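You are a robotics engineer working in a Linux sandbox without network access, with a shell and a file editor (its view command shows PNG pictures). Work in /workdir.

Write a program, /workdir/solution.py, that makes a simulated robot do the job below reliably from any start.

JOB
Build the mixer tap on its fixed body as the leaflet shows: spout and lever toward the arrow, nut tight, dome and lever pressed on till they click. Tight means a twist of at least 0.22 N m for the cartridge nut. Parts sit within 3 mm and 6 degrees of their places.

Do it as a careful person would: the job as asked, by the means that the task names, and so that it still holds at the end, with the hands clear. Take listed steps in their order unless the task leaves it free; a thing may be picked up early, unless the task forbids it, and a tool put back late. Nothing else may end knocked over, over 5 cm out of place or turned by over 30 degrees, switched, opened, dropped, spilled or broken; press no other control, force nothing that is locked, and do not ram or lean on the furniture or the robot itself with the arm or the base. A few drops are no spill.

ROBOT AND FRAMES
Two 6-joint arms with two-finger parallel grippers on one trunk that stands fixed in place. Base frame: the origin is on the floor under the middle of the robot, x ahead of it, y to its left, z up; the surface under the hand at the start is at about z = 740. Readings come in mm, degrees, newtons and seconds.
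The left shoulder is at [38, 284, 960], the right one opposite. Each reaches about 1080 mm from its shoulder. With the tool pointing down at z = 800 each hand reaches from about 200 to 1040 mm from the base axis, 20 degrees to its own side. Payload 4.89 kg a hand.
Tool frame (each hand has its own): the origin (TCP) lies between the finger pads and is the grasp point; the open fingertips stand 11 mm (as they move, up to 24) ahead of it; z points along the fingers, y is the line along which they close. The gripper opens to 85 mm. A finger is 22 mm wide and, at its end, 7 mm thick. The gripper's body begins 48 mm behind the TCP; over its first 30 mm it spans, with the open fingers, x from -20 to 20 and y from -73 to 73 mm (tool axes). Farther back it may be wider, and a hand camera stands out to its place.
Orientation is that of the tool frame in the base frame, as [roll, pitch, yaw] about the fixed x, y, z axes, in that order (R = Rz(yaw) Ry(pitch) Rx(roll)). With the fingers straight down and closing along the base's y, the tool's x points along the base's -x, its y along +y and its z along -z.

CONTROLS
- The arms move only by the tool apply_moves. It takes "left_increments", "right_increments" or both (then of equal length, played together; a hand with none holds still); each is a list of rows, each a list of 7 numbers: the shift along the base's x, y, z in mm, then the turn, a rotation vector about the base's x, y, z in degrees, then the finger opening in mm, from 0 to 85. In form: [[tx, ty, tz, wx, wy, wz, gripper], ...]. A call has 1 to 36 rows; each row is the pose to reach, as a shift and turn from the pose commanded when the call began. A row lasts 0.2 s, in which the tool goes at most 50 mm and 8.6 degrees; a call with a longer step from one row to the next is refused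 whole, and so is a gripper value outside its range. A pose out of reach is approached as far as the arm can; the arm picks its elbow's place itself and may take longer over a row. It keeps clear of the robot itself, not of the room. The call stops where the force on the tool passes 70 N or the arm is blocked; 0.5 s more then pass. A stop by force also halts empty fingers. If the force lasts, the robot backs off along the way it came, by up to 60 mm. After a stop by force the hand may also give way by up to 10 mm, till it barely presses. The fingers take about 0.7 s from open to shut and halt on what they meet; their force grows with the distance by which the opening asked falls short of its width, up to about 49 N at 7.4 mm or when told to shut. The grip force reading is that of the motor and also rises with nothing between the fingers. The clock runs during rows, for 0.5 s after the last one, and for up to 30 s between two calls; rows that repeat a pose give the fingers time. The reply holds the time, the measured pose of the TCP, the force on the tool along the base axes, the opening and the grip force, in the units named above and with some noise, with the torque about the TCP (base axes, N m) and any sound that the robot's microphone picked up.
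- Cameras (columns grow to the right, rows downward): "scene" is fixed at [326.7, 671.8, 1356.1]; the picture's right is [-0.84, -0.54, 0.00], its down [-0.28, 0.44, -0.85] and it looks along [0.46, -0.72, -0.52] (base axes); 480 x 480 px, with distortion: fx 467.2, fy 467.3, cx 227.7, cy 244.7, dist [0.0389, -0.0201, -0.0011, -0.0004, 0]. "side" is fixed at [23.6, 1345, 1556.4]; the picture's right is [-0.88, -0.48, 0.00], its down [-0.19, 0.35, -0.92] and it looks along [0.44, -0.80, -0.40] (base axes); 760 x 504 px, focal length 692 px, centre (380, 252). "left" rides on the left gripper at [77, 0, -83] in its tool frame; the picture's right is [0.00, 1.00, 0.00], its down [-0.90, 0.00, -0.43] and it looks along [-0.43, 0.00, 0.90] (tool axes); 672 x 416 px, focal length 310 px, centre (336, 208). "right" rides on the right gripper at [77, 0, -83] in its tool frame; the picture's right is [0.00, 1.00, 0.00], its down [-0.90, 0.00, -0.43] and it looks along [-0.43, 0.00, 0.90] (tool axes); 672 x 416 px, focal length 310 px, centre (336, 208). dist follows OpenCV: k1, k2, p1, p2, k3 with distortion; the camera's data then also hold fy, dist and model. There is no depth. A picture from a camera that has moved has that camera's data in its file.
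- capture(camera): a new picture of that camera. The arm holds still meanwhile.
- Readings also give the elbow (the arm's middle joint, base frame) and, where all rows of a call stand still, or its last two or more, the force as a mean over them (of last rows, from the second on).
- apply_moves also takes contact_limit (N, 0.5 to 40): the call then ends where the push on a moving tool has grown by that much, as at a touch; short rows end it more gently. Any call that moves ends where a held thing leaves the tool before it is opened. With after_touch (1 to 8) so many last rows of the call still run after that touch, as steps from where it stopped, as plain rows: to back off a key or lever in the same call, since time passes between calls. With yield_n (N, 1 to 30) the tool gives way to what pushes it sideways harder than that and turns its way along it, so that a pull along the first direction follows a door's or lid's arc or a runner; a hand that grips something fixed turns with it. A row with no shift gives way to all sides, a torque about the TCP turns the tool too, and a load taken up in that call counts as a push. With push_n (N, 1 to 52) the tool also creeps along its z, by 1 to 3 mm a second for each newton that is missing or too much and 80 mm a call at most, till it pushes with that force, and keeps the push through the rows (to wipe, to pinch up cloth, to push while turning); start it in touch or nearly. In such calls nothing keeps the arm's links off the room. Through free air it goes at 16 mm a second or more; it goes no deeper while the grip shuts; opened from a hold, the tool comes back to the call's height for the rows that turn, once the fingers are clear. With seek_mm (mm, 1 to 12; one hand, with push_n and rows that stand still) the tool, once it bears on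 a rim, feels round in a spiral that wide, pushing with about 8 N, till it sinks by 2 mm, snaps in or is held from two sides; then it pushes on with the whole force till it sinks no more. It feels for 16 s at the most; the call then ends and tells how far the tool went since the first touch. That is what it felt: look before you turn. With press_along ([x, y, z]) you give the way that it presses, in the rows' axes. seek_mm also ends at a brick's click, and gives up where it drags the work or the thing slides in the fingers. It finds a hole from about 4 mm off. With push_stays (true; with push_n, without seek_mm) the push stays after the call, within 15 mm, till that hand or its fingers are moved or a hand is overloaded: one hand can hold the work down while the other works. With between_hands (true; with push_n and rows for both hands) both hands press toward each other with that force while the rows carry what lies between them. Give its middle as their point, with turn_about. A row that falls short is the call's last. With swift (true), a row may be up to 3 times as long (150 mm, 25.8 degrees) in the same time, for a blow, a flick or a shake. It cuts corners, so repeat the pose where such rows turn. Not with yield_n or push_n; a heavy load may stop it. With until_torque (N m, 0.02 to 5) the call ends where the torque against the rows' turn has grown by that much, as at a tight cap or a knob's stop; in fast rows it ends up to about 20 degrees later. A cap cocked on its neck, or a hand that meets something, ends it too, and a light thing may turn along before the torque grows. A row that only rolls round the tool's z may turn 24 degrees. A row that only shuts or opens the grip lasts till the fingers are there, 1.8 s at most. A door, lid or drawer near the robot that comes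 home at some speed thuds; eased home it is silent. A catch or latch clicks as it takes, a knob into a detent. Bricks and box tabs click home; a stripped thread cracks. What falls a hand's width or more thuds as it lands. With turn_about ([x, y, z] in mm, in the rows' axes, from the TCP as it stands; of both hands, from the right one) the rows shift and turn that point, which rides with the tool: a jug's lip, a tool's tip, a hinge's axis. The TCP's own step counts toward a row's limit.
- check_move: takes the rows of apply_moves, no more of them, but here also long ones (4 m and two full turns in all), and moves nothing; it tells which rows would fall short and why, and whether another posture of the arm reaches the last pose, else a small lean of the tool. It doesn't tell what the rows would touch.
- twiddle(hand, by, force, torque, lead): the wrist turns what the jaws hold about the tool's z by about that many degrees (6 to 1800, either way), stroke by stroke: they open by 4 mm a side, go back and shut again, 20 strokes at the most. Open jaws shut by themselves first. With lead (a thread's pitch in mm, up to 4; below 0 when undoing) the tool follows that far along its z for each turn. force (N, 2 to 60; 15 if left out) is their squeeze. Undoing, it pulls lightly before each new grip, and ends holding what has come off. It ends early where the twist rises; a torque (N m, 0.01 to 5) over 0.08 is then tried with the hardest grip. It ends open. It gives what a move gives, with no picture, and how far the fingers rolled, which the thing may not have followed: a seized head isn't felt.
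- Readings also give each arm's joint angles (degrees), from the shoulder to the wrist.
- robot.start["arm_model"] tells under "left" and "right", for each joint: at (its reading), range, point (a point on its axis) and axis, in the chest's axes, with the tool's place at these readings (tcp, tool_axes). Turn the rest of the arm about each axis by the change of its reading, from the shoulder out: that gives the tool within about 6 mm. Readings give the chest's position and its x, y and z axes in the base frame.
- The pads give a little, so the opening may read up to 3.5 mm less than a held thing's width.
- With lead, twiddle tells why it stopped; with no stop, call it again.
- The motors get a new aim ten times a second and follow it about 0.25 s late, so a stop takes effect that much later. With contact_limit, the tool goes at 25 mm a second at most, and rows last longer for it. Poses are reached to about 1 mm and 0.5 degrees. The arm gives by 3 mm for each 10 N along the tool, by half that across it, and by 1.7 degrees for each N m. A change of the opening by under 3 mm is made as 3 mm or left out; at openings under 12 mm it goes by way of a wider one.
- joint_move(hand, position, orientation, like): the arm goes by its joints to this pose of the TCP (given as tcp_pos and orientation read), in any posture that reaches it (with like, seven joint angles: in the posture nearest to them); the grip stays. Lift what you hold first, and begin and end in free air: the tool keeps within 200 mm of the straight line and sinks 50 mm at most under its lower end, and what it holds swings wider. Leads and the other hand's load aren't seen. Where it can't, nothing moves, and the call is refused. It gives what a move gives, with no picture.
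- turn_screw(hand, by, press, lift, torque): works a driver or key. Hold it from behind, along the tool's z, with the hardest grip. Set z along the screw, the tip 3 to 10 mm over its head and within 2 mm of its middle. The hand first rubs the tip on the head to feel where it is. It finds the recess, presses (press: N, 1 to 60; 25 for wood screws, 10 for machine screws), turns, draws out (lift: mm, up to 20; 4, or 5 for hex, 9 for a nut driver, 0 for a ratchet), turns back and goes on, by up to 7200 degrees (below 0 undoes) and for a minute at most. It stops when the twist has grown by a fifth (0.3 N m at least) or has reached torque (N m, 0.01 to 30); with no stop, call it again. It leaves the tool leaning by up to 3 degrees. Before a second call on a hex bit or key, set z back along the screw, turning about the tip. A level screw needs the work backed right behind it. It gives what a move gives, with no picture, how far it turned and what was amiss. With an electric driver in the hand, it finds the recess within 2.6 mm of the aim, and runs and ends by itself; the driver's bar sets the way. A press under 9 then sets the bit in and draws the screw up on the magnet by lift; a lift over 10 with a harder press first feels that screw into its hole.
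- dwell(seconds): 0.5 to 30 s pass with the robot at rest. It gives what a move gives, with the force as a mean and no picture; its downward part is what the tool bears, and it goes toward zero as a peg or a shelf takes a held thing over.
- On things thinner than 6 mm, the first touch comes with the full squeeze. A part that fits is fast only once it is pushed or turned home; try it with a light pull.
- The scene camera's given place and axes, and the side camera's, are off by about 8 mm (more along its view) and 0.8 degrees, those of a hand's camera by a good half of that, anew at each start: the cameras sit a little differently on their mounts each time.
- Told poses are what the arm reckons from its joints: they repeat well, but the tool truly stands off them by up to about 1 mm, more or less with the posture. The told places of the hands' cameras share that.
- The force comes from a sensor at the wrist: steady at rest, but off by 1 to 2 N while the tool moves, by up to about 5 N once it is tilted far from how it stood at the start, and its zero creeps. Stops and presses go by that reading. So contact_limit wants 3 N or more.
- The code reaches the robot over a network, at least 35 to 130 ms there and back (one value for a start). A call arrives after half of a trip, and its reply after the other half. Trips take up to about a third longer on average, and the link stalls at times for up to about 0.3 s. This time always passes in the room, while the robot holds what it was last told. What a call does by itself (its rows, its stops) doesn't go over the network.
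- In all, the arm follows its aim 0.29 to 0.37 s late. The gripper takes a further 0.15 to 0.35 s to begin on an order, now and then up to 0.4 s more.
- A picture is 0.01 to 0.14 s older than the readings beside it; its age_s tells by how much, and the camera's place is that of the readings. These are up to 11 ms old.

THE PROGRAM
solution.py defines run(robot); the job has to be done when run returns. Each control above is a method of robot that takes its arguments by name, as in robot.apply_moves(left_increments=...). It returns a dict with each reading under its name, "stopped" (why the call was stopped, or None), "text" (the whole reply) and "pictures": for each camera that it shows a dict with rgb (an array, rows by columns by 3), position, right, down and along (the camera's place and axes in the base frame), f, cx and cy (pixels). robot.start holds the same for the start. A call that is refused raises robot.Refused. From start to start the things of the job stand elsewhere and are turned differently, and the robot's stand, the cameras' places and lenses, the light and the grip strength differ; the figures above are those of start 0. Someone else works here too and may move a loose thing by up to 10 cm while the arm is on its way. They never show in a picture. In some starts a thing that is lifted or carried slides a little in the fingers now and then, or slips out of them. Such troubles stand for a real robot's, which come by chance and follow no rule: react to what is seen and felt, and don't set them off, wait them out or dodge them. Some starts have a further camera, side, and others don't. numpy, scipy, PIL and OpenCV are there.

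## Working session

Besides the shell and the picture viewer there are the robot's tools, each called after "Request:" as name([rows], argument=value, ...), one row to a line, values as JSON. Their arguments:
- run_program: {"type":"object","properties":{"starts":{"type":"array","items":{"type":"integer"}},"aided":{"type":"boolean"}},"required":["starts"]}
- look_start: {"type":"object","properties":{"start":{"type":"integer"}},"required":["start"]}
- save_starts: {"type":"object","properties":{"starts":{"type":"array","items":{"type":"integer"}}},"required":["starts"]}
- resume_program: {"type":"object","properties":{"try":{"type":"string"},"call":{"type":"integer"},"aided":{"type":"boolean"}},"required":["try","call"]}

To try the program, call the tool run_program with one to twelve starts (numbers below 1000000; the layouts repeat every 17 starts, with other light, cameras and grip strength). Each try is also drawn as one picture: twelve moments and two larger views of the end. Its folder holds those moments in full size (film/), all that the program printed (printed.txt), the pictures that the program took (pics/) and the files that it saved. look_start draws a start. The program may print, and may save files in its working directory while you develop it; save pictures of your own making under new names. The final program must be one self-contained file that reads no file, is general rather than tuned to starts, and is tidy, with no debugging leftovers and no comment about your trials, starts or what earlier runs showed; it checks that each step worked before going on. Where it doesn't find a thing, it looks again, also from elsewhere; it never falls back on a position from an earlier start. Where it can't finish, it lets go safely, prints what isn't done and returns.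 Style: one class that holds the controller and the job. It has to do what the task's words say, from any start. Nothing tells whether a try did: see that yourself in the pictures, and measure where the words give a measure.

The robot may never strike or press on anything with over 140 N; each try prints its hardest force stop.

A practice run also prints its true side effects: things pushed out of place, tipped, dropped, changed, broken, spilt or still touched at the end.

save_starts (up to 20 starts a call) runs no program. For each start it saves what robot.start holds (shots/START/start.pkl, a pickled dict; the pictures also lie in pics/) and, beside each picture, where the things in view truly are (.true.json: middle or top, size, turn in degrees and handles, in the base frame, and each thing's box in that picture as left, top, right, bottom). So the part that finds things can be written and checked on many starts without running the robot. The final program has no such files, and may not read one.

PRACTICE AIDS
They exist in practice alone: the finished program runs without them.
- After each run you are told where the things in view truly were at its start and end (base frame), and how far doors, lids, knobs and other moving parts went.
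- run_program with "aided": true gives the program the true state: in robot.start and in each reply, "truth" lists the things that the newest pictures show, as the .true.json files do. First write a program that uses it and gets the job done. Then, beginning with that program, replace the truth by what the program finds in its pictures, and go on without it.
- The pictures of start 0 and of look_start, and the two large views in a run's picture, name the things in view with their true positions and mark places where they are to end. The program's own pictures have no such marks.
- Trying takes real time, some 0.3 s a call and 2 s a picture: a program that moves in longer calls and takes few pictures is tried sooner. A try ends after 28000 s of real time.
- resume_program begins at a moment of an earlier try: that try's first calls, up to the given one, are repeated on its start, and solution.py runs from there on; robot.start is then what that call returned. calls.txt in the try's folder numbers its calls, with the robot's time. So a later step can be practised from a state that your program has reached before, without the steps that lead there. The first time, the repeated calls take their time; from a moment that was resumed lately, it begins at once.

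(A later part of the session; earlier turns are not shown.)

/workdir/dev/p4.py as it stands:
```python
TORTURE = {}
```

```bash
cd /workdir/dev; wc -l p1.py p1b.py p2.py p3.py p4.py; cat p1.py
```

```text
  605 p1.py
  151 p1b.py
  582 p2.py
   94 p3.py
    1 p4.py
 1433 total
"""Builds the mixer tap on its fixed body.

The hand cameras are calibrated on the grain of the table, and things are found by matching shapes to
their pictures. The left hand mounts the parts in the leaflet's order. What it cannot take from
straight above is first carried to a free place by the hand that reaches it best.
Lengths are in mm, angles in degrees, and a pose is a 4 x 4 matrix.
"""
import collections
import contextlib
import functools
import itertools

import cv2
import numpy as np
from numpy.linalg import inv
from scipy.ndimage import distance_transform_edt
from scipy.spatial.transform import Rotation

X, Y, Z = np.eye(3)
DOWN = np.diag([-1., 1., -1.])
PALE, BRASS, BLUE, RED, WOOD = range(5)


# Frames

def turn(vector):
    return Rotation.from_rotvec(np.array(vector, float), degrees=True).as_matrix()


def rotvec(matrix):
    return Rotation.from_matrix(matrix).as_rotvec(degrees=True)


def size(v):
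    return np.linalg.norm(v, axis=-1)


def unit(v):
    return v / (size(v)[..., None] + 1e-12)


def heading(v):
    return np.degrees(np.arctan2(v[1], v[0]))


def wrap(angle):
    return (angle + 180) % 360 - 180


def pose(at=(0, 0, 0), axes=np.eye(3)):
    T = np.eye(4)
    T[:3, :3], T[:3, 3] = axes, at
    return T


def pointing_down(at, yaw=0., lean=0.):
    return pose(at, turn(yaw * Z) @ turn(-lean * Y) @ DOWN)


def place(T, points):
    return np.asarray(points) @ T[:3, :3].T + T[:3, 3]


def local(T, points):
    return (points - T[:3, 3]) @ T[:3, :3]


def nudged(T, step):
    return pose(T[:3, 3] + step[:3], turn(step[3:]) @ T[:3, :3])


def raised(T, height):
    return pose(height * Z) @ T


def step_to(T, goal):
    return np.r_[goal[:3, 3] - T[:3, 3], rotvec(goal[:3, :3] @ T[:3, :3].T)]


def tilt_of(T):
    return np.degrees(np.arccos(np.clip(T[2, 2], -1, 1)))


def lean_of(T):
    return 180 - tilt_of(T)


# Shapes: lists of turned solids and boxes

def lathe(outer, inner=(), T=np.eye(4), colour=PALE, sides=0):
    """A turned solid from its outer and inner profile, each a rising list of (radius, height)."""
    return dict(T=T, outer=np.array(outer, float), inner=np.reshape(inner, (-1, 2)), colour=colour, sides=sides)


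def ring(r, bore, height, bevel, lead):
    return lathe([(r - bevel, 0), (r, bevel), (r, height - bevel), (r - bevel, height)],
                 [(bore + lead, 0), (bore, lead), (bore, height - lead), (bore + lead, height)])


def box(low, high, T=np.eye(4), colour=PALE):
    return dict(T=T @ pose(np.add(low, high) / 2), half=np.abs(np.subtract(high, low)) / 2, colour=colour)


def moved(shape, T):
    return [dict(solid, T=T @ solid['T']) for solid in shape]


def distance(shape, points):
    """Rough distance from points to a shape; negative inside."""
    best = np.full(points.shape[:-1], 1e3)
    for solid in shape:
        x, y, z = np.moveaxis(local(solid['T'], points), -1, 0)
        if 'half' in solid:
            d = functools.reduce(np.maximum, [np.abs(v) - half for v, half in zip((x, y, z), solid['half'])])
        else:
            r, outer, inner = np.hypot(x, y), solid['outer'], solid['inner']
            if solid['sides']:
                half = np.pi / solid['sides']
                r = r * np.cos(np.arctan2(y, x) % (2 * half) - half) / np.cos(half)
            d = np.maximum(np.maximum(outer[0, 1] - z, z - outer[-1, 1]), r - np.interp(z, outer[:, 1], outer[:, 0]))
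            if len(inner):
                d = np.maximum(d, np.interp(z, inner[:, 1], inner[:, 0], left=-99, right=-99) - r)
        best = np.minimum(best, d)
    return best


def circle(r, z, n):
    a = np.arange(n) * 2 * np.pi / n
    return np.stack([r * np.cos(a), r * np.sin(a), np.full(n, float(z))], 1)


def line(a, b, gap):
    a, b = np.array(a, float), np.array(b, float)
    n = max(1, int(size(b - a) / gap))
    return a + (np.arange(n)[:, None] + .5) / n * (b - a), np.tile(unit(b - a), (n, 1))


def outline(shape, gap, eye=1e4 * Z + X):
    """Points and directions along the edges of a shape and along its silhouettes as seen from eye."""
    found = []
    for solid in shape:
        curves = []
        if 'half' in solid:
            for k, u, v in itertools.product(range(3), (-1, 1), (-1, 1)):
                curves.append(line(*[np.roll([end, u, v], k) * solid['half'] for end in (-1, 1)], gap))
        else:
            for r, z in np.vstack([solid['outer'], solid['inner']]):
                points = circle(r, z, solid['sides'] or int(6.3 * r / gap) + 1)
                if solid['sides']:
                    curves += [line(a, b, gap) for a, b in zip(points, np.roll(points, 1, 0))]
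                else:
                    curves.append((points, unit(np.cross(Z, points))))
            e = local(solid['T'], eye)
            for (r0, z0), (r1, z1) in zip(solid['outer'], solid['outer'][1:]):
                cosine = (r0 + (r1 - r0) * (e[2] - z0) / (z1 - z0 + 1e-9)) / (size(e[:2]) + 1e-9)
                if z1 - z0 > gap and abs(cosine) < 1 and not solid['sides']:
                    for a in np.arctan2(e[1], e[0]) + np.array([-1, 1]) * np.arccos(cosine):
                        out = np.cos(a) * X + np.sin(a) * Y
                        curves.append(line(r0 * out + z0 * Z, r1 * out + z1 * Z, gap))
        points, along = map(np.vstack, zip(*curves))
        found.append((place(solid['T'], points), along @ solid['T'][:3, :3].T))
    return tuple(map(np.vstack, zip(*found)))


def skin(shape, gap):
    """Points all over the surface of a shape."""
    found = []
    for solid in shape:
        if 'half' in solid:
            spans = [np.linspace(-half, half, int(2 * half / gap) + 2) for half in solid['half']]
            faces = [np.meshgrid(*spans[:k], spans[k][[0, -1]], *spans[k + 1:]) for k in range(3)]
            points = [np.reshape(face, (3, -1)).T for face in faces]
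        else:
            outer, inner = solid['outer'], solid['inner']
            loop = np.vstack([outer, inner[::-1] if len(inner) else outer[[-1, 0]] * (0, 1), outer[:1]])
            profile = np.vstack([outer] + [line(a, b, gap)[0] for a, b in zip(loop, loop[1:])])
            points = [circle(r, z, int(6.3 * r / gap) + 1) for r, z in profile]
        found.append(place(solid['T'], np.vstack(points)))
    return np.vstack(found)


def ray_clear(points, eye, shape, steps=np.cumsum(np.linspace(.4, 4, 56))):
    """Whether the line of sight through each point misses the shape at these steps toward the eye."""
    rays = points[:, None] + unit(eye - points)[:, None] * np.array(steps)[:, None]
    return distance(shape, rays).min(1) > -.08


# The robot

SIDE = {'left': 1, 'right': -1}
CAMERA = pose((77, 0, -83), np.array([[0, 1, 0], [-.9023, 0, -.4311], [-.4311, 0, .9023]]).T)
HAND_BODY = [box((-20, -35, -80), (20, 35, -48)), lathe([(42, -260), (42, -140), (38, -78)]),
             box((-58, -25, -118), (-30, 25, -78)), box((35, -20, -122), (106, 20, -68))]
FINGER = ((11, 0, 7, 0, 37.5), (8, 7, 13, 12, 42), (14, 1, 21, 40, 56), (19, 2, 31, 56, 90))
STRETCH, ROLL = 800., 165.


def tip(opening):
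    """How far the fingertips stand ahead of the TCP."""
    return np.sqrt(57.5 ** 2 - (opening / 2 - 5.7) ** 2) - 33.2


def fingers(opening):
    y, z = opening / 2, tip(opening)
    return [box((-x, side * (y + y0), z - back), (x, side * (y + y1), z - front))
            for x, y0, y1, front, back in FINGER for side in (1, -1)]


@functools.cache
def hand_skin(opening):
    """Points on the fingers and on the rest of the hand, in the tool's frame."""
    return skin(fingers(opening), 3), skin(HAND_BODY, 8)


def posture(hand, T):
    """For a tool pose: the bearing of the arm, whether it gets there, and the middles of wrist and forearm."""
    side, root = SIDE[hand], np.array([60, 420 * SIDE[hand], 960])
    head = T[:3, 3] - 242 * T[:3, 2]
    bearing = heading(head - root) + side * np.degrees(np.arcsin(min(134 / size((head - root)[:2]), 1)))
    across = turn(bearing * Z) @ Y
    ahead = unit(np.cross(T[:3, 2], across))
    wrist = head - 100 * ahead
    joint = wrist + side * 127 * across
    reached = 280 < size(joint - root) < STRETCH and abs(heading(-ahead @ T[:3, :3])) < ROLL
    return bearing, reached, np.array([wrist] + [joint + k * (unit(root - joint) + .2 * Z) for k in (0, 70, 140, 210)])


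def yaw_of(T):
    return heading(-T[:3, 0])


def route(hand, start, goal, gap=40):
    """Tool poses from start to goal, turning the way round that the wrist allows."""
    ends = []
    for T in (start, goal):
        bearing = posture(hand, T)[0]
        lean = rotvec(T[:3, :3] @ DOWN @ turn(-yaw_of(T) * Z))
        ends.append(np.r_[T[:3, 3], lean, bearing + wrap(yaw_of(T) - bearing)])
    step = ends[1] - ends[0]
    count = int(max(size(step[:3]) / gap, (size(step[3:6]) + abs(step[6])) / 7.5)) + 1
    return [pose(v[:3], turn(v[3:6]) @ turn(v[6] * Z) @ DOWN) for v in np.linspace(*ends, count + 1)]


# The job

TABLE, RAILS, BLOCK_TOP, PEG_BOARD = 740., 761., 778., 758.
BODY = [lathe([(21, 0), (21, 79), (20.2, 80)], [(18.2, 45), (18.2, 80)], colour=BRASS)]
BLOCK = [box((-70, -65, -38), (130, 65, 0))]
BRACKETS = [box((-102, -16, -38), (162, 16, -33))]
PEG = [lathe([(20, 18), (20, 69), (19, 70)], colour=WOOD), box((-45, -45, 0), (155, 45, 18), colour=WOOD)]
LEAFLET = [box((0, -215, -60), (300, 215, 0), pose(axes=turn(-63 * Y)))]
REST = [box((-125, -43, -21), (125, 43, -11))] + [box((-115, y - 3.5, -11), (115, y + 3.5, 0)) for y in (-14, 14)]

RING, BASE_RING = [ring(27, 21.4, 3.6, .2, .3)], [ring(29, 21.3, 8.1, .6, .9)]
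TUBE = pose((26, 0, 20.3), turn(67 * Y))
SPOUT = [ring(26.5, 21.1, 50.1, .4, .9), lathe([(11, 0), (11, 151)], T=TUBE),
         lathe([(13.5, 57), (13.5, 90), (11, 92)], T=pose((172, 0, 0)))]
CARTRIDGE = [lathe([(17, 0), (17.5, .5), (17.5, 38)], colour=BLUE), lathe([(11, 38), (11, 51), (10, 52)]),
             box((-4.5, -4.5, 52), (4.5, 4.5, 70)), box((17, -2.6, 25.5), (20.2, 2.6, 36))]
NUT = [lathe([(24.4, 0), (24.4, 16)], [(22.3, 0), (22.3, 12.8), (11.7, 12.8), (11.7, 16)], colour=BRASS, sides=12)]
DOME = [lathe([(28.5, 0), (28.5, 16.2), (26.3, 24.1), (13.4, 28.5)], [(25, 0), (25, 21.5), (13.4, 21.5), (13.4, 28.5)])]
ARM = pose((19.5, 0, 20), turn(81 * Y))
LEVER = [lathe([(22.2, 0), (22.2, 19), (19, 24.5)]), box((-3.5, -8.5, 0), (3.5, 8.5, 92), ARM),
         *[lathe([(2.7, 24.5), (2.7, 24.6)], T=pose(y * Y), colour=colour) for y, colour in ((4, RED), (-4, BLUE))]]
NUT_TORQUE, NUT_LEAD = .35, 1.5
PRESSED = {'dome': (30, 28), 'lever': (14, 24.5)}  # the opening to press with, and the height of the part's top

LEANS = (0, 8, -8, 16, -16, 24, -24, 32, -32, 40, -40, 48, -48)
ACROSS = (90, -90, 67, -67)
STEEPEST = 53


def tipped(pitch, roll=0, spin=0):
    return turn(pitch * Y) @ turn(roll * X) @ turn(spin * Z)


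def grips(width, tips, yaws, leans=LEANS, T=np.eye(4), depth=0, cost=lambda yaw: 0):
    """Ways to take a solid across its axis, as (cost, width, tool pose). Tips are heights of the fingertips
    on the axis, the best first. Leaning, the fingers bear near their lower corner."""
    found = []
    for (rank, height), yaw, lean in itertools.product(enumerate(tips), yaws, leans):
        along = np.clip(lean / 2, -6, 6) * (depth == 0)
        spot = pointing_down((height + (11 - abs(along)) * abs(np.sin(np.radians(lean)))) * Z, yaw, lean)
        found.append((20 * rank + cost(yaw), width, T @ spot @ pose((-along, 0, depth - tip(width)))))
    return found


def either_way_up(width, tips, yaws, height, **options):
    return (grips(width, tips, yaws, **options)
            + grips(width, tips[:1], yaws, T=pose(height * Z, turn(180 * X)), **options))


def when_lying(width, middle, length):
    """Ways to take a turned part that lies on its side: across it, or by its two ends."""
    ends = [pose(length / 2 * Z, turn(spin * Z) @ tipped(90)) for spin in range(0, 360, 15)]
    return (grips(width, (middle - 11,), range(15, 360, 30), ACROSS, depth=6)
            + sum([grips(length, (-4,), (90, 270), (0,), T, cost=lambda yaw: 60) for T in ends], []))


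# width: that of the grip with which a part is mounted; lies: the ways in which it is set down, the upright one
# first; tumbles: the ways in which it may have fallen; period: the turn after which it looks the same, if it is
# not round; seat: the height of its foot over that of the body; proud: how far above this it first bears;
# aim: its yaw from the arrow, if that matters.
Part = collections.namedtuple('Part', 'shape grips width lies tumbles seat period proud aim', defaults=(0, 0, None))
ALL_ROUND = range(0, 360, 10)
SIDEWISE = [side + yaw for side in (90, 270) for yaw in range(-30, 31, 10)]
UPRIGHT, ON_EDGE = [tipped(0)], [tipped(0, 90, spin) for spin in range(15, 360, 30)]
ON_SIDE, TOPPLING_UPRIGHT = [tipped(7, 90), tipped(7, -90)], [tipped(0, 38), tipped(0, -38)]
TILTS = [tipped(0, roll) for roll in range(0, 181, 15)]
ROLLS = [tipped(pitch, roll) for pitch in range(-32, 33, 8) for roll in range(0, 360, 30)]
SLIP_RING = Part(RING, grips(53, (-3, .3), ALL_ROUND), width=53, lies=UPRIGHT, tumbles=TILTS[:6], seat=8)
PARTS = {
    'base ring': SLIP_RING._replace(shape=BASE_RING, grips=grips(57, (-3, .8), ALL_ROUND), width=57, seat=0),
    'lower slip ring': SLIP_RING,
    'spout': Part(
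        SPOUT, grips(53, (36.2,), SIDEWISE, cost=lambda yaw: abs(wrap(2 * yaw - 180)) / 4)
        + grips(22, (45, 25, 70), range(0, 360, 15), ACROSS, TUBE, depth=5),
        width=53, lies=[tipped(18.4), tipped(4, 90), tipped(4, -90)], tumbles=[R @ tipped(20) for R in ROLLS],
        seat=12, period=360, aim=0),
    'upper slip ring': SLIP_RING._replace(seat=62),
    'cartridge': Part(
        CARTRIDGE, grips(9, (53.5,), range(0, 360, 90), (0,)) + grips(36, (14, 22), ALL_ROUND) + when_lying(36, 16, 70),
        width=9, lies=UPRIGHT, tumbles=TILTS[:10], seat=44, period=360, proud=19, aim=90),
    'nut': Part(
        NUT, either_way_up(49, (2.5, 6), range(15, 360, 30), 16) + when_lying(49, 8, 16),
        width=49, lies=UPRIGHT + ON_EDGE, tumbles=TILTS, seat=70, period=30, proud=6),
    'dome': Part(
        DOME, either_way_up(56, (3,), range(15, 360, 15), 18) + when_lying(56, 8, 28),
        width=56, lies=UPRIGHT + ON_EDGE, tumbles=TILTS, seat=67, proud=1),
    'lever': Part(
        LEVER, either_way_up(43.6, (3,), ALL_ROUND, 16, cost=lambda yaw: abs(wrap(2 * yaw)) / 8)
        + grips(43.6, (-7,), (90, 270), (90, -90), depth=6)
        + grips(17, (10, 35, 60), (0, 180), ACROSS, ARM, depth=4, cost=lambda yaw: 60)
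        + grips(7, (10, 35, 60), (90, 270), ACROSS, ARM, depth=7, cost=lambda yaw: 60),
        width=43.6, lies=UPRIGHT + TOPPLING_UPRIGHT + ON_SIDE, tumbles=ROLLS, seat=97, period=360, proud=.5, aim=0),
}

# Where the hands wait, and from where they look over the table: (x, y, z, yaw, lean).
PARKED = {'left': (480, 480, 1030), 'right': (480, -450, 1030)}
SURVEY = {
    'right': [(560, -160, 1000, 0, 0), (700, -20, 1000, -90, 0), (790, -160, 980, 0, 10), (720, -300, 1000, 90, 0),
              (640, -200, 920, 20, -20), (600, -200, 920, -20, 20)],
    'left': [(560, 460, 1000, 0, 0), (560, 140, 1000, 0, 0), (720, 120, 1000, 90, 0), (790, 140, 980, 0, 10),
             (810, 460, 980, 0, 10), (700, 680, 1000, -20, 0), (720, 560, 1000, -90, 0), (680, 300, 930, -20, -20),
             (620, 300, 930, 20, 20), (740, 300, 950, 140, 0), (740, 300, 950, -140, 0)],
}


# Pictures. A view holds a picture, its camera's pose T and a mask of what the fingers leave free.

def project(view, points):
    q = local(view['T'], points)
    return view['f'] * q[..., :2] / np.maximum(q[..., 2:], 1.) + view['centre']


def on_plane(view, uv, z):
    rays = np.concatenate([(uv - view['centre']) / view['f'], np.ones_like(uv[..., :1])], -1) @ view['T'][:3, :3].T
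    return view['T'][:3, 3] + rays * (z - view['T'][2, 3]) / rays[..., 2:]


def sample(image, uv, how=cv2.INTER_LINEAR):
    uv = uv.astype(np.float32)
    return cv2.remap(image, uv[..., 0], uv[..., 1], how)


def ramp(v, a, b):
    return np.clip((v - a) / (b - a), 0, 1)


def hues(rgb):
    r, g, b = np.moveaxis(np.log(cv2.GaussianBlur(rgb.astype(np.float32), (0, 0), .7) + 4), -1, 0)
    return np.stack([r - b, g - (r + b) / 2], -1)


def colour_maps(hue):
    """How pale, brass, blue and red each pixel is, from its hue against that of the table."""
    warm, green = hue[..., 0], hue[..., 1]
    return np.stack([ramp(warm, -.14, -.27) * ramp(warm, -.85, -.65), ramp(warm, .2, .45) * ramp(green, .08, .16),
                     ramp(warm, -.6, -.85), ramp(green, -.2, -.35)], -1).astype(np.float32)


def free_pixels(view, margin):
    free = np.full(view['image'].shape[:2], 255, np.uint8)
    for solid in view['fingers']:
        corners = project(view, place(solid['T'], np.array(list(itertools.product((-1, 1), repeat=3))) * solid['half']))
        cv2.fillConvexPoly(free, cv2.convexHull(np.clip(corners, -4e3, 4e3).astype(np.int32)), 0)
    return cv2.erode(free, np.ones((2 * margin + 1,) * 2), borderValue=0)


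def visible(view, points, shape):
    """Which points the view shows, with the fingers and this shape in the way."""
    uv = project(view, points)
    seen = (uv > 4).all(1) & (uv < np.array(view['free'].shape[::-1]) - 5).all(1)
    seen &= (sample(view['free'], uv[None])[0] > 250) | (local(view['tool'], points)[:, 2] < 30)
    seen[seen] = ray_clear(points[seen], view['T'][:3, 3], shape + view['fingers'])
    return seen


def nearest_edges(image, uv, normal, reach):
    """The offset in pixels along each normal to the most marked edge nearby, and its strength up to 1."""
    s = np.arange(-reach - 1.5, reach + 1.51, .5)
    spots, along = uv[:, None] + normal[:, None] * s[:, None], normal[:, None, ::-1] * (-1, 1)
    profile = sum(sample(image, spots + k * along, cv2.INTER_CUBIC) for k in (-1.2, 0, 1.2)) / 3
    slope = size(profile[:, 4:] + profile[:, 3:-1] - profile[:, 1:-3] - profile[:, :-4]) / 3
    s, a, b, c = s[3:-3], slope[:, :-2], slope[:, 1:-1], slope[:, 2:]
    merit = ((b >= a) & (b > c)) * np.sqrt(b) * np.exp(-(s / reach) ** 2)
    best = np.arange(len(uv)), merit.argmax(1)
    offset = s[best[1]] + .25 * (a - c)[best] / np.minimum((a - 2 * b + c)[best], -1e-6)
    return offset * (merit[best] > 0), np.minimum(b[best] / .06, 1) * (merit[best] > 0)


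def edge_rows(view, shape, T, reach, others):
    """For each visible edge point: how a step of the pose moves it, its offset, strength and weight."""
    eye, shape = view['T'][:3, 3], moved(shape, T)
    points, along = outline(shape, np.clip(size(eye - T[:3, 3]) / 70, 2, 4), eye)
    seen = visible(view, points, shape + others)
    if not seen.any():
        return np.zeros((0, 9))
    points, along = points[seen], along[seen]
    uv = project(view, points)
    normal = unit(project(view, points + .1 * along) - uv)[:, ::-1] * (1, -1)
    pull = np.stack([((project(view, points + .1 * e) - uv) * normal).sum(1) / .1 for e in np.eye(3)], 1)
    weight = np.where(ray_clear(points, eye, shape, (-.4, -1)), 1, .35)
    return np.column_stack([pull, np.radians(np.cross(points - T[:3, 3], pull)),
                            *nearest_edges(view['image'], uv, normal, reach), weight])


def solve(J, errors, weights, stiff, prior):
    """The step that best makes up for the weighted errors, while springs of this stiffness pull it to the prior."""
    rows = np.vstack([J * weights[:, None], np.diag(stiff)])
    return np.linalg.lstsq(rows, np.r_[errors * weights, stiff * prior], rcond=None)[0]


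def fit(views, shape, T, slack, reaches=(6, 4, 2.5, 1.5, 1.5), others=()):
    """Moves a shape till its edges lie on those in the views. Gives the pose and the share that agree."""
    start, stiff = T, 1 / np.array(slack, float)
    for reach in reaches:
        rows = np.vstack([np.zeros((0, 9))] + [edge_rows(view, shape, T, reach, list(others)) for view in views])
        if len(rows) < 20:
            return start, 0.
        J, (offset, strength, weight) = rows[:, :6], rows[:, 6:].T
        step = np.zeros(6)
        for scale in np.maximum(reach / np.arange(1, 5), .4):
            w = weight * strength / (1 + ((offset - J @ step) / scale) ** 2)
            step = solve(J, offset, w, stiff, step_to(T, start))
        T = nudged(T, step)
    return T, np.average(strength * np.exp(-((offset - J @ step) / .9) ** 2), weights=weight)


def best_views(views, shape, T, count=5):
    points = outline(moved(shape, T), 10)[0]
    worth = [visible(view, points, []).mean() ** 3 / size(view['T'][:3, 3] - T[:3, 3]) for view in views]
    return [views[k] for k in np.argsort(worth)[::-1][:count] if worth[k] > 0]


# Searching. The views are laid over each other on level slices, on which patterns are then moved about.

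CELL, LEVEL = 2., 4.
CORNER, GRID = np.array([340., -500.]), (400, 680)
CELLS = np.array([(i, j) for i in range(30, 365) for j in range(40 + i % 2, 650, 2)])


def cell_of(points):
    return tuple(np.clip(np.round((points[..., k] - CORNER[k]) / CELL).astype(int), 0, GRID[k] - 1) for k in (0, 1))


def height_map(shape):
    heights = np.full(GRID, TABLE, np.float32)
    if shape:
        points = skin(shape, 1.3)
        np.maximum.at(heights, cell_of(points), points[:, 2].astype(np.float32))
    return heights


def widened(heights, margin):
    return cv2.dilate(heights, cv2.getStructuringElement(cv2.MORPH_ELLIPSE, (2 * round(margin / CELL) + 1,) * 2))


def level_slice(views, z):
    """Per cell at height z: the four colours, and the doubled direction of an edge as cosine and sine."""
    total, seen = np.zeros((*GRID, 6), np.float32), np.full(GRID, .2, np.float32)
    i, j = (v.astype(np.float32) for v in np.ogrid[:GRID[0], :GRID[1]])
    for view in views:
        R, eye = view['T'][:3, :3], view['T'][:3, 3]
        K = np.array([[view['f'], 0, view['centre'][0]], [0, view['f'], view['centre'][1]], [0, 0, 1]])
        H = (K @ R.T @ np.c_[CELL * Y, CELL * X, np.r_[CORNER, z] - eye]).astype(np.float32)
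        flat = functools.partial(cv2.warpPerspective, M=H, dsize=GRID[::-1], flags=cv2.WARP_INVERSE_MAP | 1)
        depth = H[2, 0] * j + H[2, 1] * i + H[2, 2]
        weight = (flat(view['free']) > 254) * (depth > 0) * (300 / np.maximum(depth, 300)) ** 3
        weight = cv2.erode(weight, np.ones((3, 3)))
        image = flat(cv2.GaussianBlur(view['image'], (0, 0), .3 * CELL * view['f'] / max(eye[2] - z, 60)))
        gx, gy = cv2.Sobel(image, -1, 0, 1, scale=.25), cv2.Sobel(image, -1, 1, 0, scale=.25)
        xx, yy, xy = (cv2.transform(v, np.ones((1, 3))) for v in (gx * gx, gy * gy, gx * gy))
        power = xx + yy + .05 ** 2
        total += cv2.merge([flat(view['colours']), (xx - yy) / power, 2 * xy / power]) * weight[..., None]
        seen += weight
    return cv2.GaussianBlur(total / seen[..., None], (0, 0), .6)


def thinned(rows, n):
    return rows[np.random.default_rng(0).permutation(len(rows))[:n]]


def pattern(shape):
    """A shape as seen from above: colour marks (x, y, z, colour, weight) and edges (x, y, z, direction)."""
    points, along = outline(shape, 3)
    spans = [np.arange(a - pad, b + pad, 2.) for a, b, pad in zip(points.min(0), points.max(0), (12, 12, 1))]
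    cells = np.stack(np.meshgrid(*spans, indexing='ij'), -1)
    top, colour = np.full(cells.shape[:2], -np.inf), np.full(cells.shape[:2], WOOD)
    for solid in shape:
        z = np.where(distance([solid], cells) < .1, cells[..., 2], -np.inf).max(2)
        colour[z > top], top = solid['colour'], np.maximum(top, z)
    away, nearest = distance_transform_edt(np.isinf(top), return_indices=True)
    spots = np.dstack([cells[:, :, 0, :2], top[tuple(nearest)], colour[tuple(nearest)]])
    marks = [np.zeros((0, 5))]
    for zone, weight in ((away == 0, 1), ((away > 1.9) & (away < 5), -.7)):
        rows = thinned(spots[zone & (spots[..., 3] != WOOD)], 56)
        marks.append(np.c_[rows, np.full(len(rows), weight / max(len(rows), 1))])
    upper = (distance(shape, points + 3 * Z) > 1) & ray_clear(points, 1e4 * Z, shape) & (np.abs(along[:, 2]) < .7)
    return np.vstack(marks), thinned(np.c_[points, np.arctan2(along[:, 1], along[:, 0])][upper], 72)


def scan(slices, marks, edges, yaws, cells):
    """The best score of a pattern at each cell, and the yaw that gives it."""
    yaws, points = np.array(yaws, float), np.vstack([marks[:, :3], edges[:, :3], edges[:, :3]])
    channel = np.r_[marks[:, 3], np.full(len(edges), 4), np.full(len(edges), 5)].astype(int)
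    a = 2 * (edges[:, 3:] + np.radians(yaws))
    weights = np.vstack([np.tile(marks[:, 4:], len(yaws)), -np.cos(a) / len(a), -np.sin(a) / len(a)]).astype(np.float32)
    offsets = np.round(turn(np.outer(yaws, Z)) @ points.T / CELL).astype(int).T.swapaxes(1, 2) @ (GRID[1] * 6, 6, 0)
    index, score = cells @ (GRID[1] * 6, 6), np.zeros((len(yaws), len(cells)), np.float32)
    for z, offset, weight in zip(np.round(points[:, 2] / LEVEL) * LEVEL, offsets + channel[:, None], weights):
        score += weight[:, None] * slices(z).take(offset[:, None] + index, mode='clip')
    return score.max(0), yaws[score.argmax(0)]


def search(slices, shape, yaws, cells, count):
    """The likeliest places of a shape, as (score, shift and turn about the vertical)."""
    if len(yaws) > 8:
        rough = scan(slices, *pattern(shape[:1]), range(0, 360, 60 if tilt_of(shape[0]['T']) < 25 else 20), cells)[0]
        cells = cells[np.argsort(-rough)[:min(len(cells) // 20 + 20, 1500)]]
    score, yaw = scan(slices, *pattern(shape), yaws, cells)
    found = []
    for _ in range(count):
        k = score.argmax()
        found.append((score[k], pose((*CORNER + cells[k] * CELL, 0), turn(yaw[k] * Z))))
        score[size(cells - cells[k]) < 20 / CELL] = -9
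    return found


# Calibration. Seen from several poses, the grain of the table has to fall on itself.

def grain_matches(views, middle, reach, patch=20):
    """Patches of the table that two views share: (view a, view b, pixel in a, pixel in b, weights)."""
    xs = np.arange(-230., 230.)
    ground = np.stack(np.broadcast_arrays(middle[0] + xs[:, None], middle[1] + xs, TABLE), -1)
    flats, usable, found, edge = [], [], [], patch + reach
    for view in views:
        uv = project(view, ground)
        flat = np.log(sample(view['image'].mean(2), uv) + .05)
        flats.append(cv2.GaussianBlur(flat, (0, 0), 1) - cv2.GaussianBlur(flat, (0, 0), 4))
        usable.append(cv2.erode(sample(view['free'], uv), np.ones((2 * patch + 9,) * 2), borderValue=0) > 254)
    spots = list(itertools.product(range(edge, len(xs) - edge, 20), repeat=2))
    for (a, b), (i, j) in itertools.product(itertools.combinations(range(len(views)), 2), spots):
        if not (usable[a][i, j] and usable[b][i, j]):
            continue
        s = cv2.matchTemplate(flats[b][i - edge:i + edge + 1, j - edge:j + edge + 1],
                              flats[a][i - patch:i + patch + 1, j - patch:j + patch + 1], cv2.TM_CCOEFF_NORMED)
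        _, peak, _, (v, u) = cv2.minMaxLoc(s)
        if peak < .6 or not (0 < u < 2 * reach and 0 < v < 2 * reach):
            continue
        w = s[u - 1:u + 2, v - 1:v + 2]
        mixed = (w[2, 2] + w[0, 0] - w[0, 2] - w[2, 0]) / 4
        bend = -np.array([[w[2, 1] + w[0, 1] - 2 * peak, mixed], [mixed, w[1, 2] + w[1, 0] - 2 * peak]])
        if np.linalg.eigvalsh(bend)[0] > .004:
            shift = np.array([u, v]) - reach + np.linalg.solve(bend, [w[2, 1] - w[0, 1], w[1, 2] - w[1, 0]]) / 2
            found.append((a, b, project(views[a], ground[i, j]), project(views[b], ground[i, j] + (*shift, 0)),
                          np.linalg.cholesky(bend / np.trace(bend)).T))
    return found


def calibrate(views, mount):
    """The camera's pose on the hand, and the median mismatch in mm that is left."""
    def mounted(M):
        return [dict(view, T=view['tool'] @ M) for view in views]

    def mismatch(M):
        gaps = np.zeros((len(a), 3))
        for k, view in enumerate(mounted(M)):
            gaps[a == k] += on_plane(view, uv_a[a == k], TABLE)
            gaps[b == k] -= on_plane(view, uv_b[b == k], TABLE)
        return np.einsum('nij,nj->ni', weights, gaps[:, :2])

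    middle = np.mean([on_plane(view, view['centre'] - (0, 60), TABLE) for view in views], 0)
    stiff = np.repeat([.05, .5], 3)
    for reach, scale in ((16, 1.), (4, .3)):
        matches = grain_matches(mounted(mount), middle, reach)
        if len(matches) < 40:
            return mount, np.inf
        a, b, uv_a, uv_b, weights = map(np.array, zip(*matches))
        for spread in scale * np.array([8, 4, 2, 1, 1, 1, 1]):
            gaps = mismatch(mount)
            w = np.repeat((1 + (size(gaps) / spread) ** 2) ** -.75, 2)
            J = np.stack([(mismatch(nudged(mount, e * 1e-3)) - gaps).ravel() / 1e-3 for e in np.eye(6)], 1)
            mount = nudged(mount, solve(J, -gaps.ravel(), w, stiff, step_to(mount, CAMERA)))
    return mount, np.median(size(mismatch(mount)))
```

```bash
cd /workdir/dev; cat p1b.py
```

```text
# Finding the things

SPOUT_LIES = ((748, 18), (745, 10), (741, 2), (759, 2), (760, 22))
FLAT, FIRM, FREE = (3, 3, .05, .05, .05, 5), (2, 2, .3, .3, .3, 2), (4, 4, 4, 5, 5, 5)
SURE, LIKELY = .4, .15


def candidates(views, slices, shape, lies, yaws, slack=FLAT, count=4):
    """Poses of a shape as (merit, pose), best first. A lie is a height and tilt with the cells to try it at."""
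    seeds = [(score, T @ lie) for lie, cells in lies if len(cells)
             for score, T in search(slices, moved(shape, lie), yaws, cells, count)]
    found = []
    for score, T in sorted(seeds, key=lambda seed: -seed[0])[:count]:
        T, quality = fit(best_views(views, shape, T), shape, T, slack, (7, 5, 4, 3, 2, 1.5, 1.5))
        found.append((score * quality, T))
    return sorted(found, key=lambda entry: -entry[0])


def find_body(views, slices):
    """The pose of the body's foot, with x toward the red arrow."""
    merit, T = candidates(views, slices, BODY, [(pose(BLOCK_TOP * Z), CELLS)], [0])[0]
    red = sum(slices(BLOCK_TOP)[..., RED][cell_of(T[:3, 3] + circle(r, 0, 360))] for r in (106, 110, 114))
    red = np.convolve(np.r_[red[-4:], red, red[:4]], np.ones(9) / 27, 'valid')
    if merit < .1 or red.max() < .04:
        raise RuntimeError('the body and its arrow were not found')
    T = pose(T[:3, 3], turn(red.argmax() * Z))
    return fit(best_views(views, BLOCK, T), BLOCK, T, (.01, .01, .01, .01, .01, 5))[0]


def find_leaflet(views, slices):
    """The pose of the middle of the leaflet's lower edge: a pale slope with bare table before and beside it."""
    across = np.arange(-200, 201, 16)
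    marks = [(x, y, TABLE + x * 1.96, PALE, 1) for x in (4, 10, 16) for y in across]
    marks += [(-x, y, TABLE, PALE, -1) for x in (6, 14) for y in across]
    marks += [(x, y, TABLE + x * 1.96, PALE, -2) for x in (4, 10, 16) for y in (-236, -224, 224, 236)]
    score, yaw = scan(slices, np.array(marks, float), np.zeros((0, 4)), range(-24, 25, 2), CELLS)
    return pose((*CORNER + CELLS[score.argmax()] * CELL, TABLE), turn(yaw[score.argmax()] * Z))


def resting(shape, axes, ground=TABLE):
    """The pose of a shape that rests on the ground with these axes, its first solid over the origin."""
    middle = axes @ skin(shape[:1], 6).mean(0)
    return pose((-middle[0], -middle[1], ground - (skin(shape, 6) @ axes[2]).min()), axes)


def find_upright(views, slices, part, fixtures):
    """Poses of a part that stands as it is laid out."""
    ground = height_map(fixtures)[tuple(CELLS.T)]
    lies = [(pose(z * Z), CELLS[np.abs(ground - z) < 1]) for z in (TABLE, PEG_BOARD, BLOCK_TOP)]
    if part.shape is RING or part.shape is BASE_RING:
        lies.append((pose(RAILS * Z), CELLS[ground <= RAILS + 1]))
    if part.shape is SPOUT:
        lies = [(pose(z * Z, tipped(pitch)), CELLS) for z, pitch in SPOUT_LIES]
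    return candidates(views, slices, part.shape, lies, range(0, part.period or 1, 4),
                      FREE if part.shape is SPOUT else FLAT, 6)


def find_fallen(views, slices, part, fixtures, others):
    """Poses of a part that may lie anyhow, wherever its colour shows and no other part is."""
    colour = np.max([slices(z)[..., part.shape[0]['colour']] for z in TABLE + np.array([4, 20, 36, 52])], 0)
    spots = (cv2.GaussianBlur(colour, (0, 0), 8) - cv2.GaussianBlur(colour, (0, 0), 24))[tuple(CELLS.T)]
    ground, taken = height_map(fixtures)[tuple(CELLS.T)], widened(height_map(others), 10)[tuple(CELLS.T)] > TABLE
    spots[taken | (ground > BLOCK_TOP + 1)] = -1
    likely = (spots > np.sort(spots)[-6000]) | (np.abs(ground - BLOCK_TOP) < 1) & ~taken
    grounds = [(TABLE, likely)] + [(z, likely & (np.abs(ground - z) < 6)) for z in (PEG_BOARD, BLOCK_TOP)]
    lies = [(resting(part.shape, axes, z), CELLS[there]) for axes in part.tumbles for z, there in grounds]
    return candidates(views, slices, part.shape, lies, range(0, 360, 4 if len(part.shape) > 1 else 15), FREE, 16)


def find_lodged(views, slices, part, body):
    """Poses of a part that may have lodged on the tap short of its seat."""
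    cells = CELLS[size(CORNER + CELLS * CELL - body[:2, 3]) < 16]
    heights = body[2, 3] + np.arange(part.seat + 8, max(part.seat, 80) + 25, 8)
    lies = [(pose(z * Z, tipped(pitch)), cells) for z in heights for pitch in (0, 14, 28)]
    return candidates(views, slices, part.shape, lies, range(0, 360, 4), FREE, 6)


def lug_evidence(view, T):
    """In a view that faces it: how much less blue the place of the cartridge's lug is than the wall beside it."""
    spots = np.array([(x, y, z) for x, z in ((20.2, 28), (20.2, 31), (20.2, 34), (19, 36)) for y in (-1.2, 0, 1.2)])
    lug, *beside = [sample(view['hues'], project(view, place(T, spots @ turn(yaw * Z))[None]))[0, :, 0].mean()
                    for yaw in (0, -24, 24)]
    return lug - max(beside)


def assign(offers, fixtures, body, least):
    """A place for each part from offers (merit, name, pose): the best that is free and is not a seat on the tap."""
    places, taken = {}, []
    for merit, name, T in sorted(offers, key=lambda offer: -offer[0]):
        shape, at = moved(PARTS[name].shape, T), local(body, T[:3, 3])
        if (merit > least and name not in places and all(size((solid['T'] - T)[:2, 3]) > 30 for solid in taken)
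                and (size(at[:2]) > 30 or at[2] > PARTS[name].seat + PARTS[name].proud + 4)
                and (distance(fixtures, skin(shape, 6)) < -4).mean() < .05):
            places[name], taken = T, taken + shape
    return places


def best_fit(views, shape, T, steps, slack, others, reaches=(6, 4, 2.5, 1.5, 1.5)):
    """The best of the fits that begin at these steps away from a pose."""
    fits = [fit(views, shape, nudged(T, np.array(step, float)), slack, reaches, others) for step in steps]
    return max(fits, key=lambda entry: entry[1])


# Planning

Plan = collections.namedtuple('Plan', 'cost hand width tool direct')
BACK = pose(-35 * Z)


def gap_under(points, heights):
    return (points[:, 2] - heights[cell_of(points)]).min()


def lies_of(part, T):
    """The ways to set a part down as (cost, pose): the nearer to upright the better, and at worst as it is now."""
    ways = [(0, axes) for axes in part.lies] + [(200, T[:3, :3])]
    return [(extra + 4 * (tilt_of(axes) - tilt_of(part.lies[0])), resting(part.shape, axes)) for extra, axes in ways]


def landings(lies, width, grip):
    """Those of the lies that the hand can bring a part to from this grip, or all but, the best first."""
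    spread, body = hand_skin(round(width) + 20)
    found = []
    for cost, lie in lies:
        tool = lie @ grip
        if lean_of(tool) < STEEPEST:
            short = max(0, TABLE - place(tool, spread)[:, 2].min(), TABLE + 10 - place(tool, body)[:, 2].min())
            if short < 6:
                found.append((cost + lean_of(tool) + 20 * short, raised(lie, short)))
    return sorted(found, key=lambda entry: entry[0])


def roomiest(plans, scene, part=()):
    """The cheapest plan that is in reach and leaves the hand room in the scene and round the part to take."""
    around = height_map(scene)
    maps = {margin: widened(around, margin) for margin in (2, 6, 10, 50)}
    ranked = [(plan.cost + extra, margin, plan) for plan in plans for margin, extra in ((10, 0), (6, 15), (2, 60))]
    for _, margin, plan in sorted(ranked, key=lambda entry: entry[0]):
        _, reached, arm = posture(plan.hand, plan.tool)
        if not (reached and posture(plan.hand, raised(plan.tool, 90))[1] and gap_under(arm, maps[50]) > 58):
            continue
        shut = place(plan.tool, hand_skin(round(plan.width))[0])
        spread, body = (np.vstack([place(T, points) for T in (plan.tool, plan.tool @ BACK)])
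                        for points in hand_skin(round(plan.width) + 20))
        if (gap_under(spread, maps[margin]) > -.5 and gap_under(body, maps[margin]) > 8
                and gap_under(shut, maps[max(margin - 4, 2)]) > (-.5 if part else -9)
                and distance(part, np.vstack([spread, body])).min() > 1):
            return plan
    raise RuntimeError('no hand has room')
```

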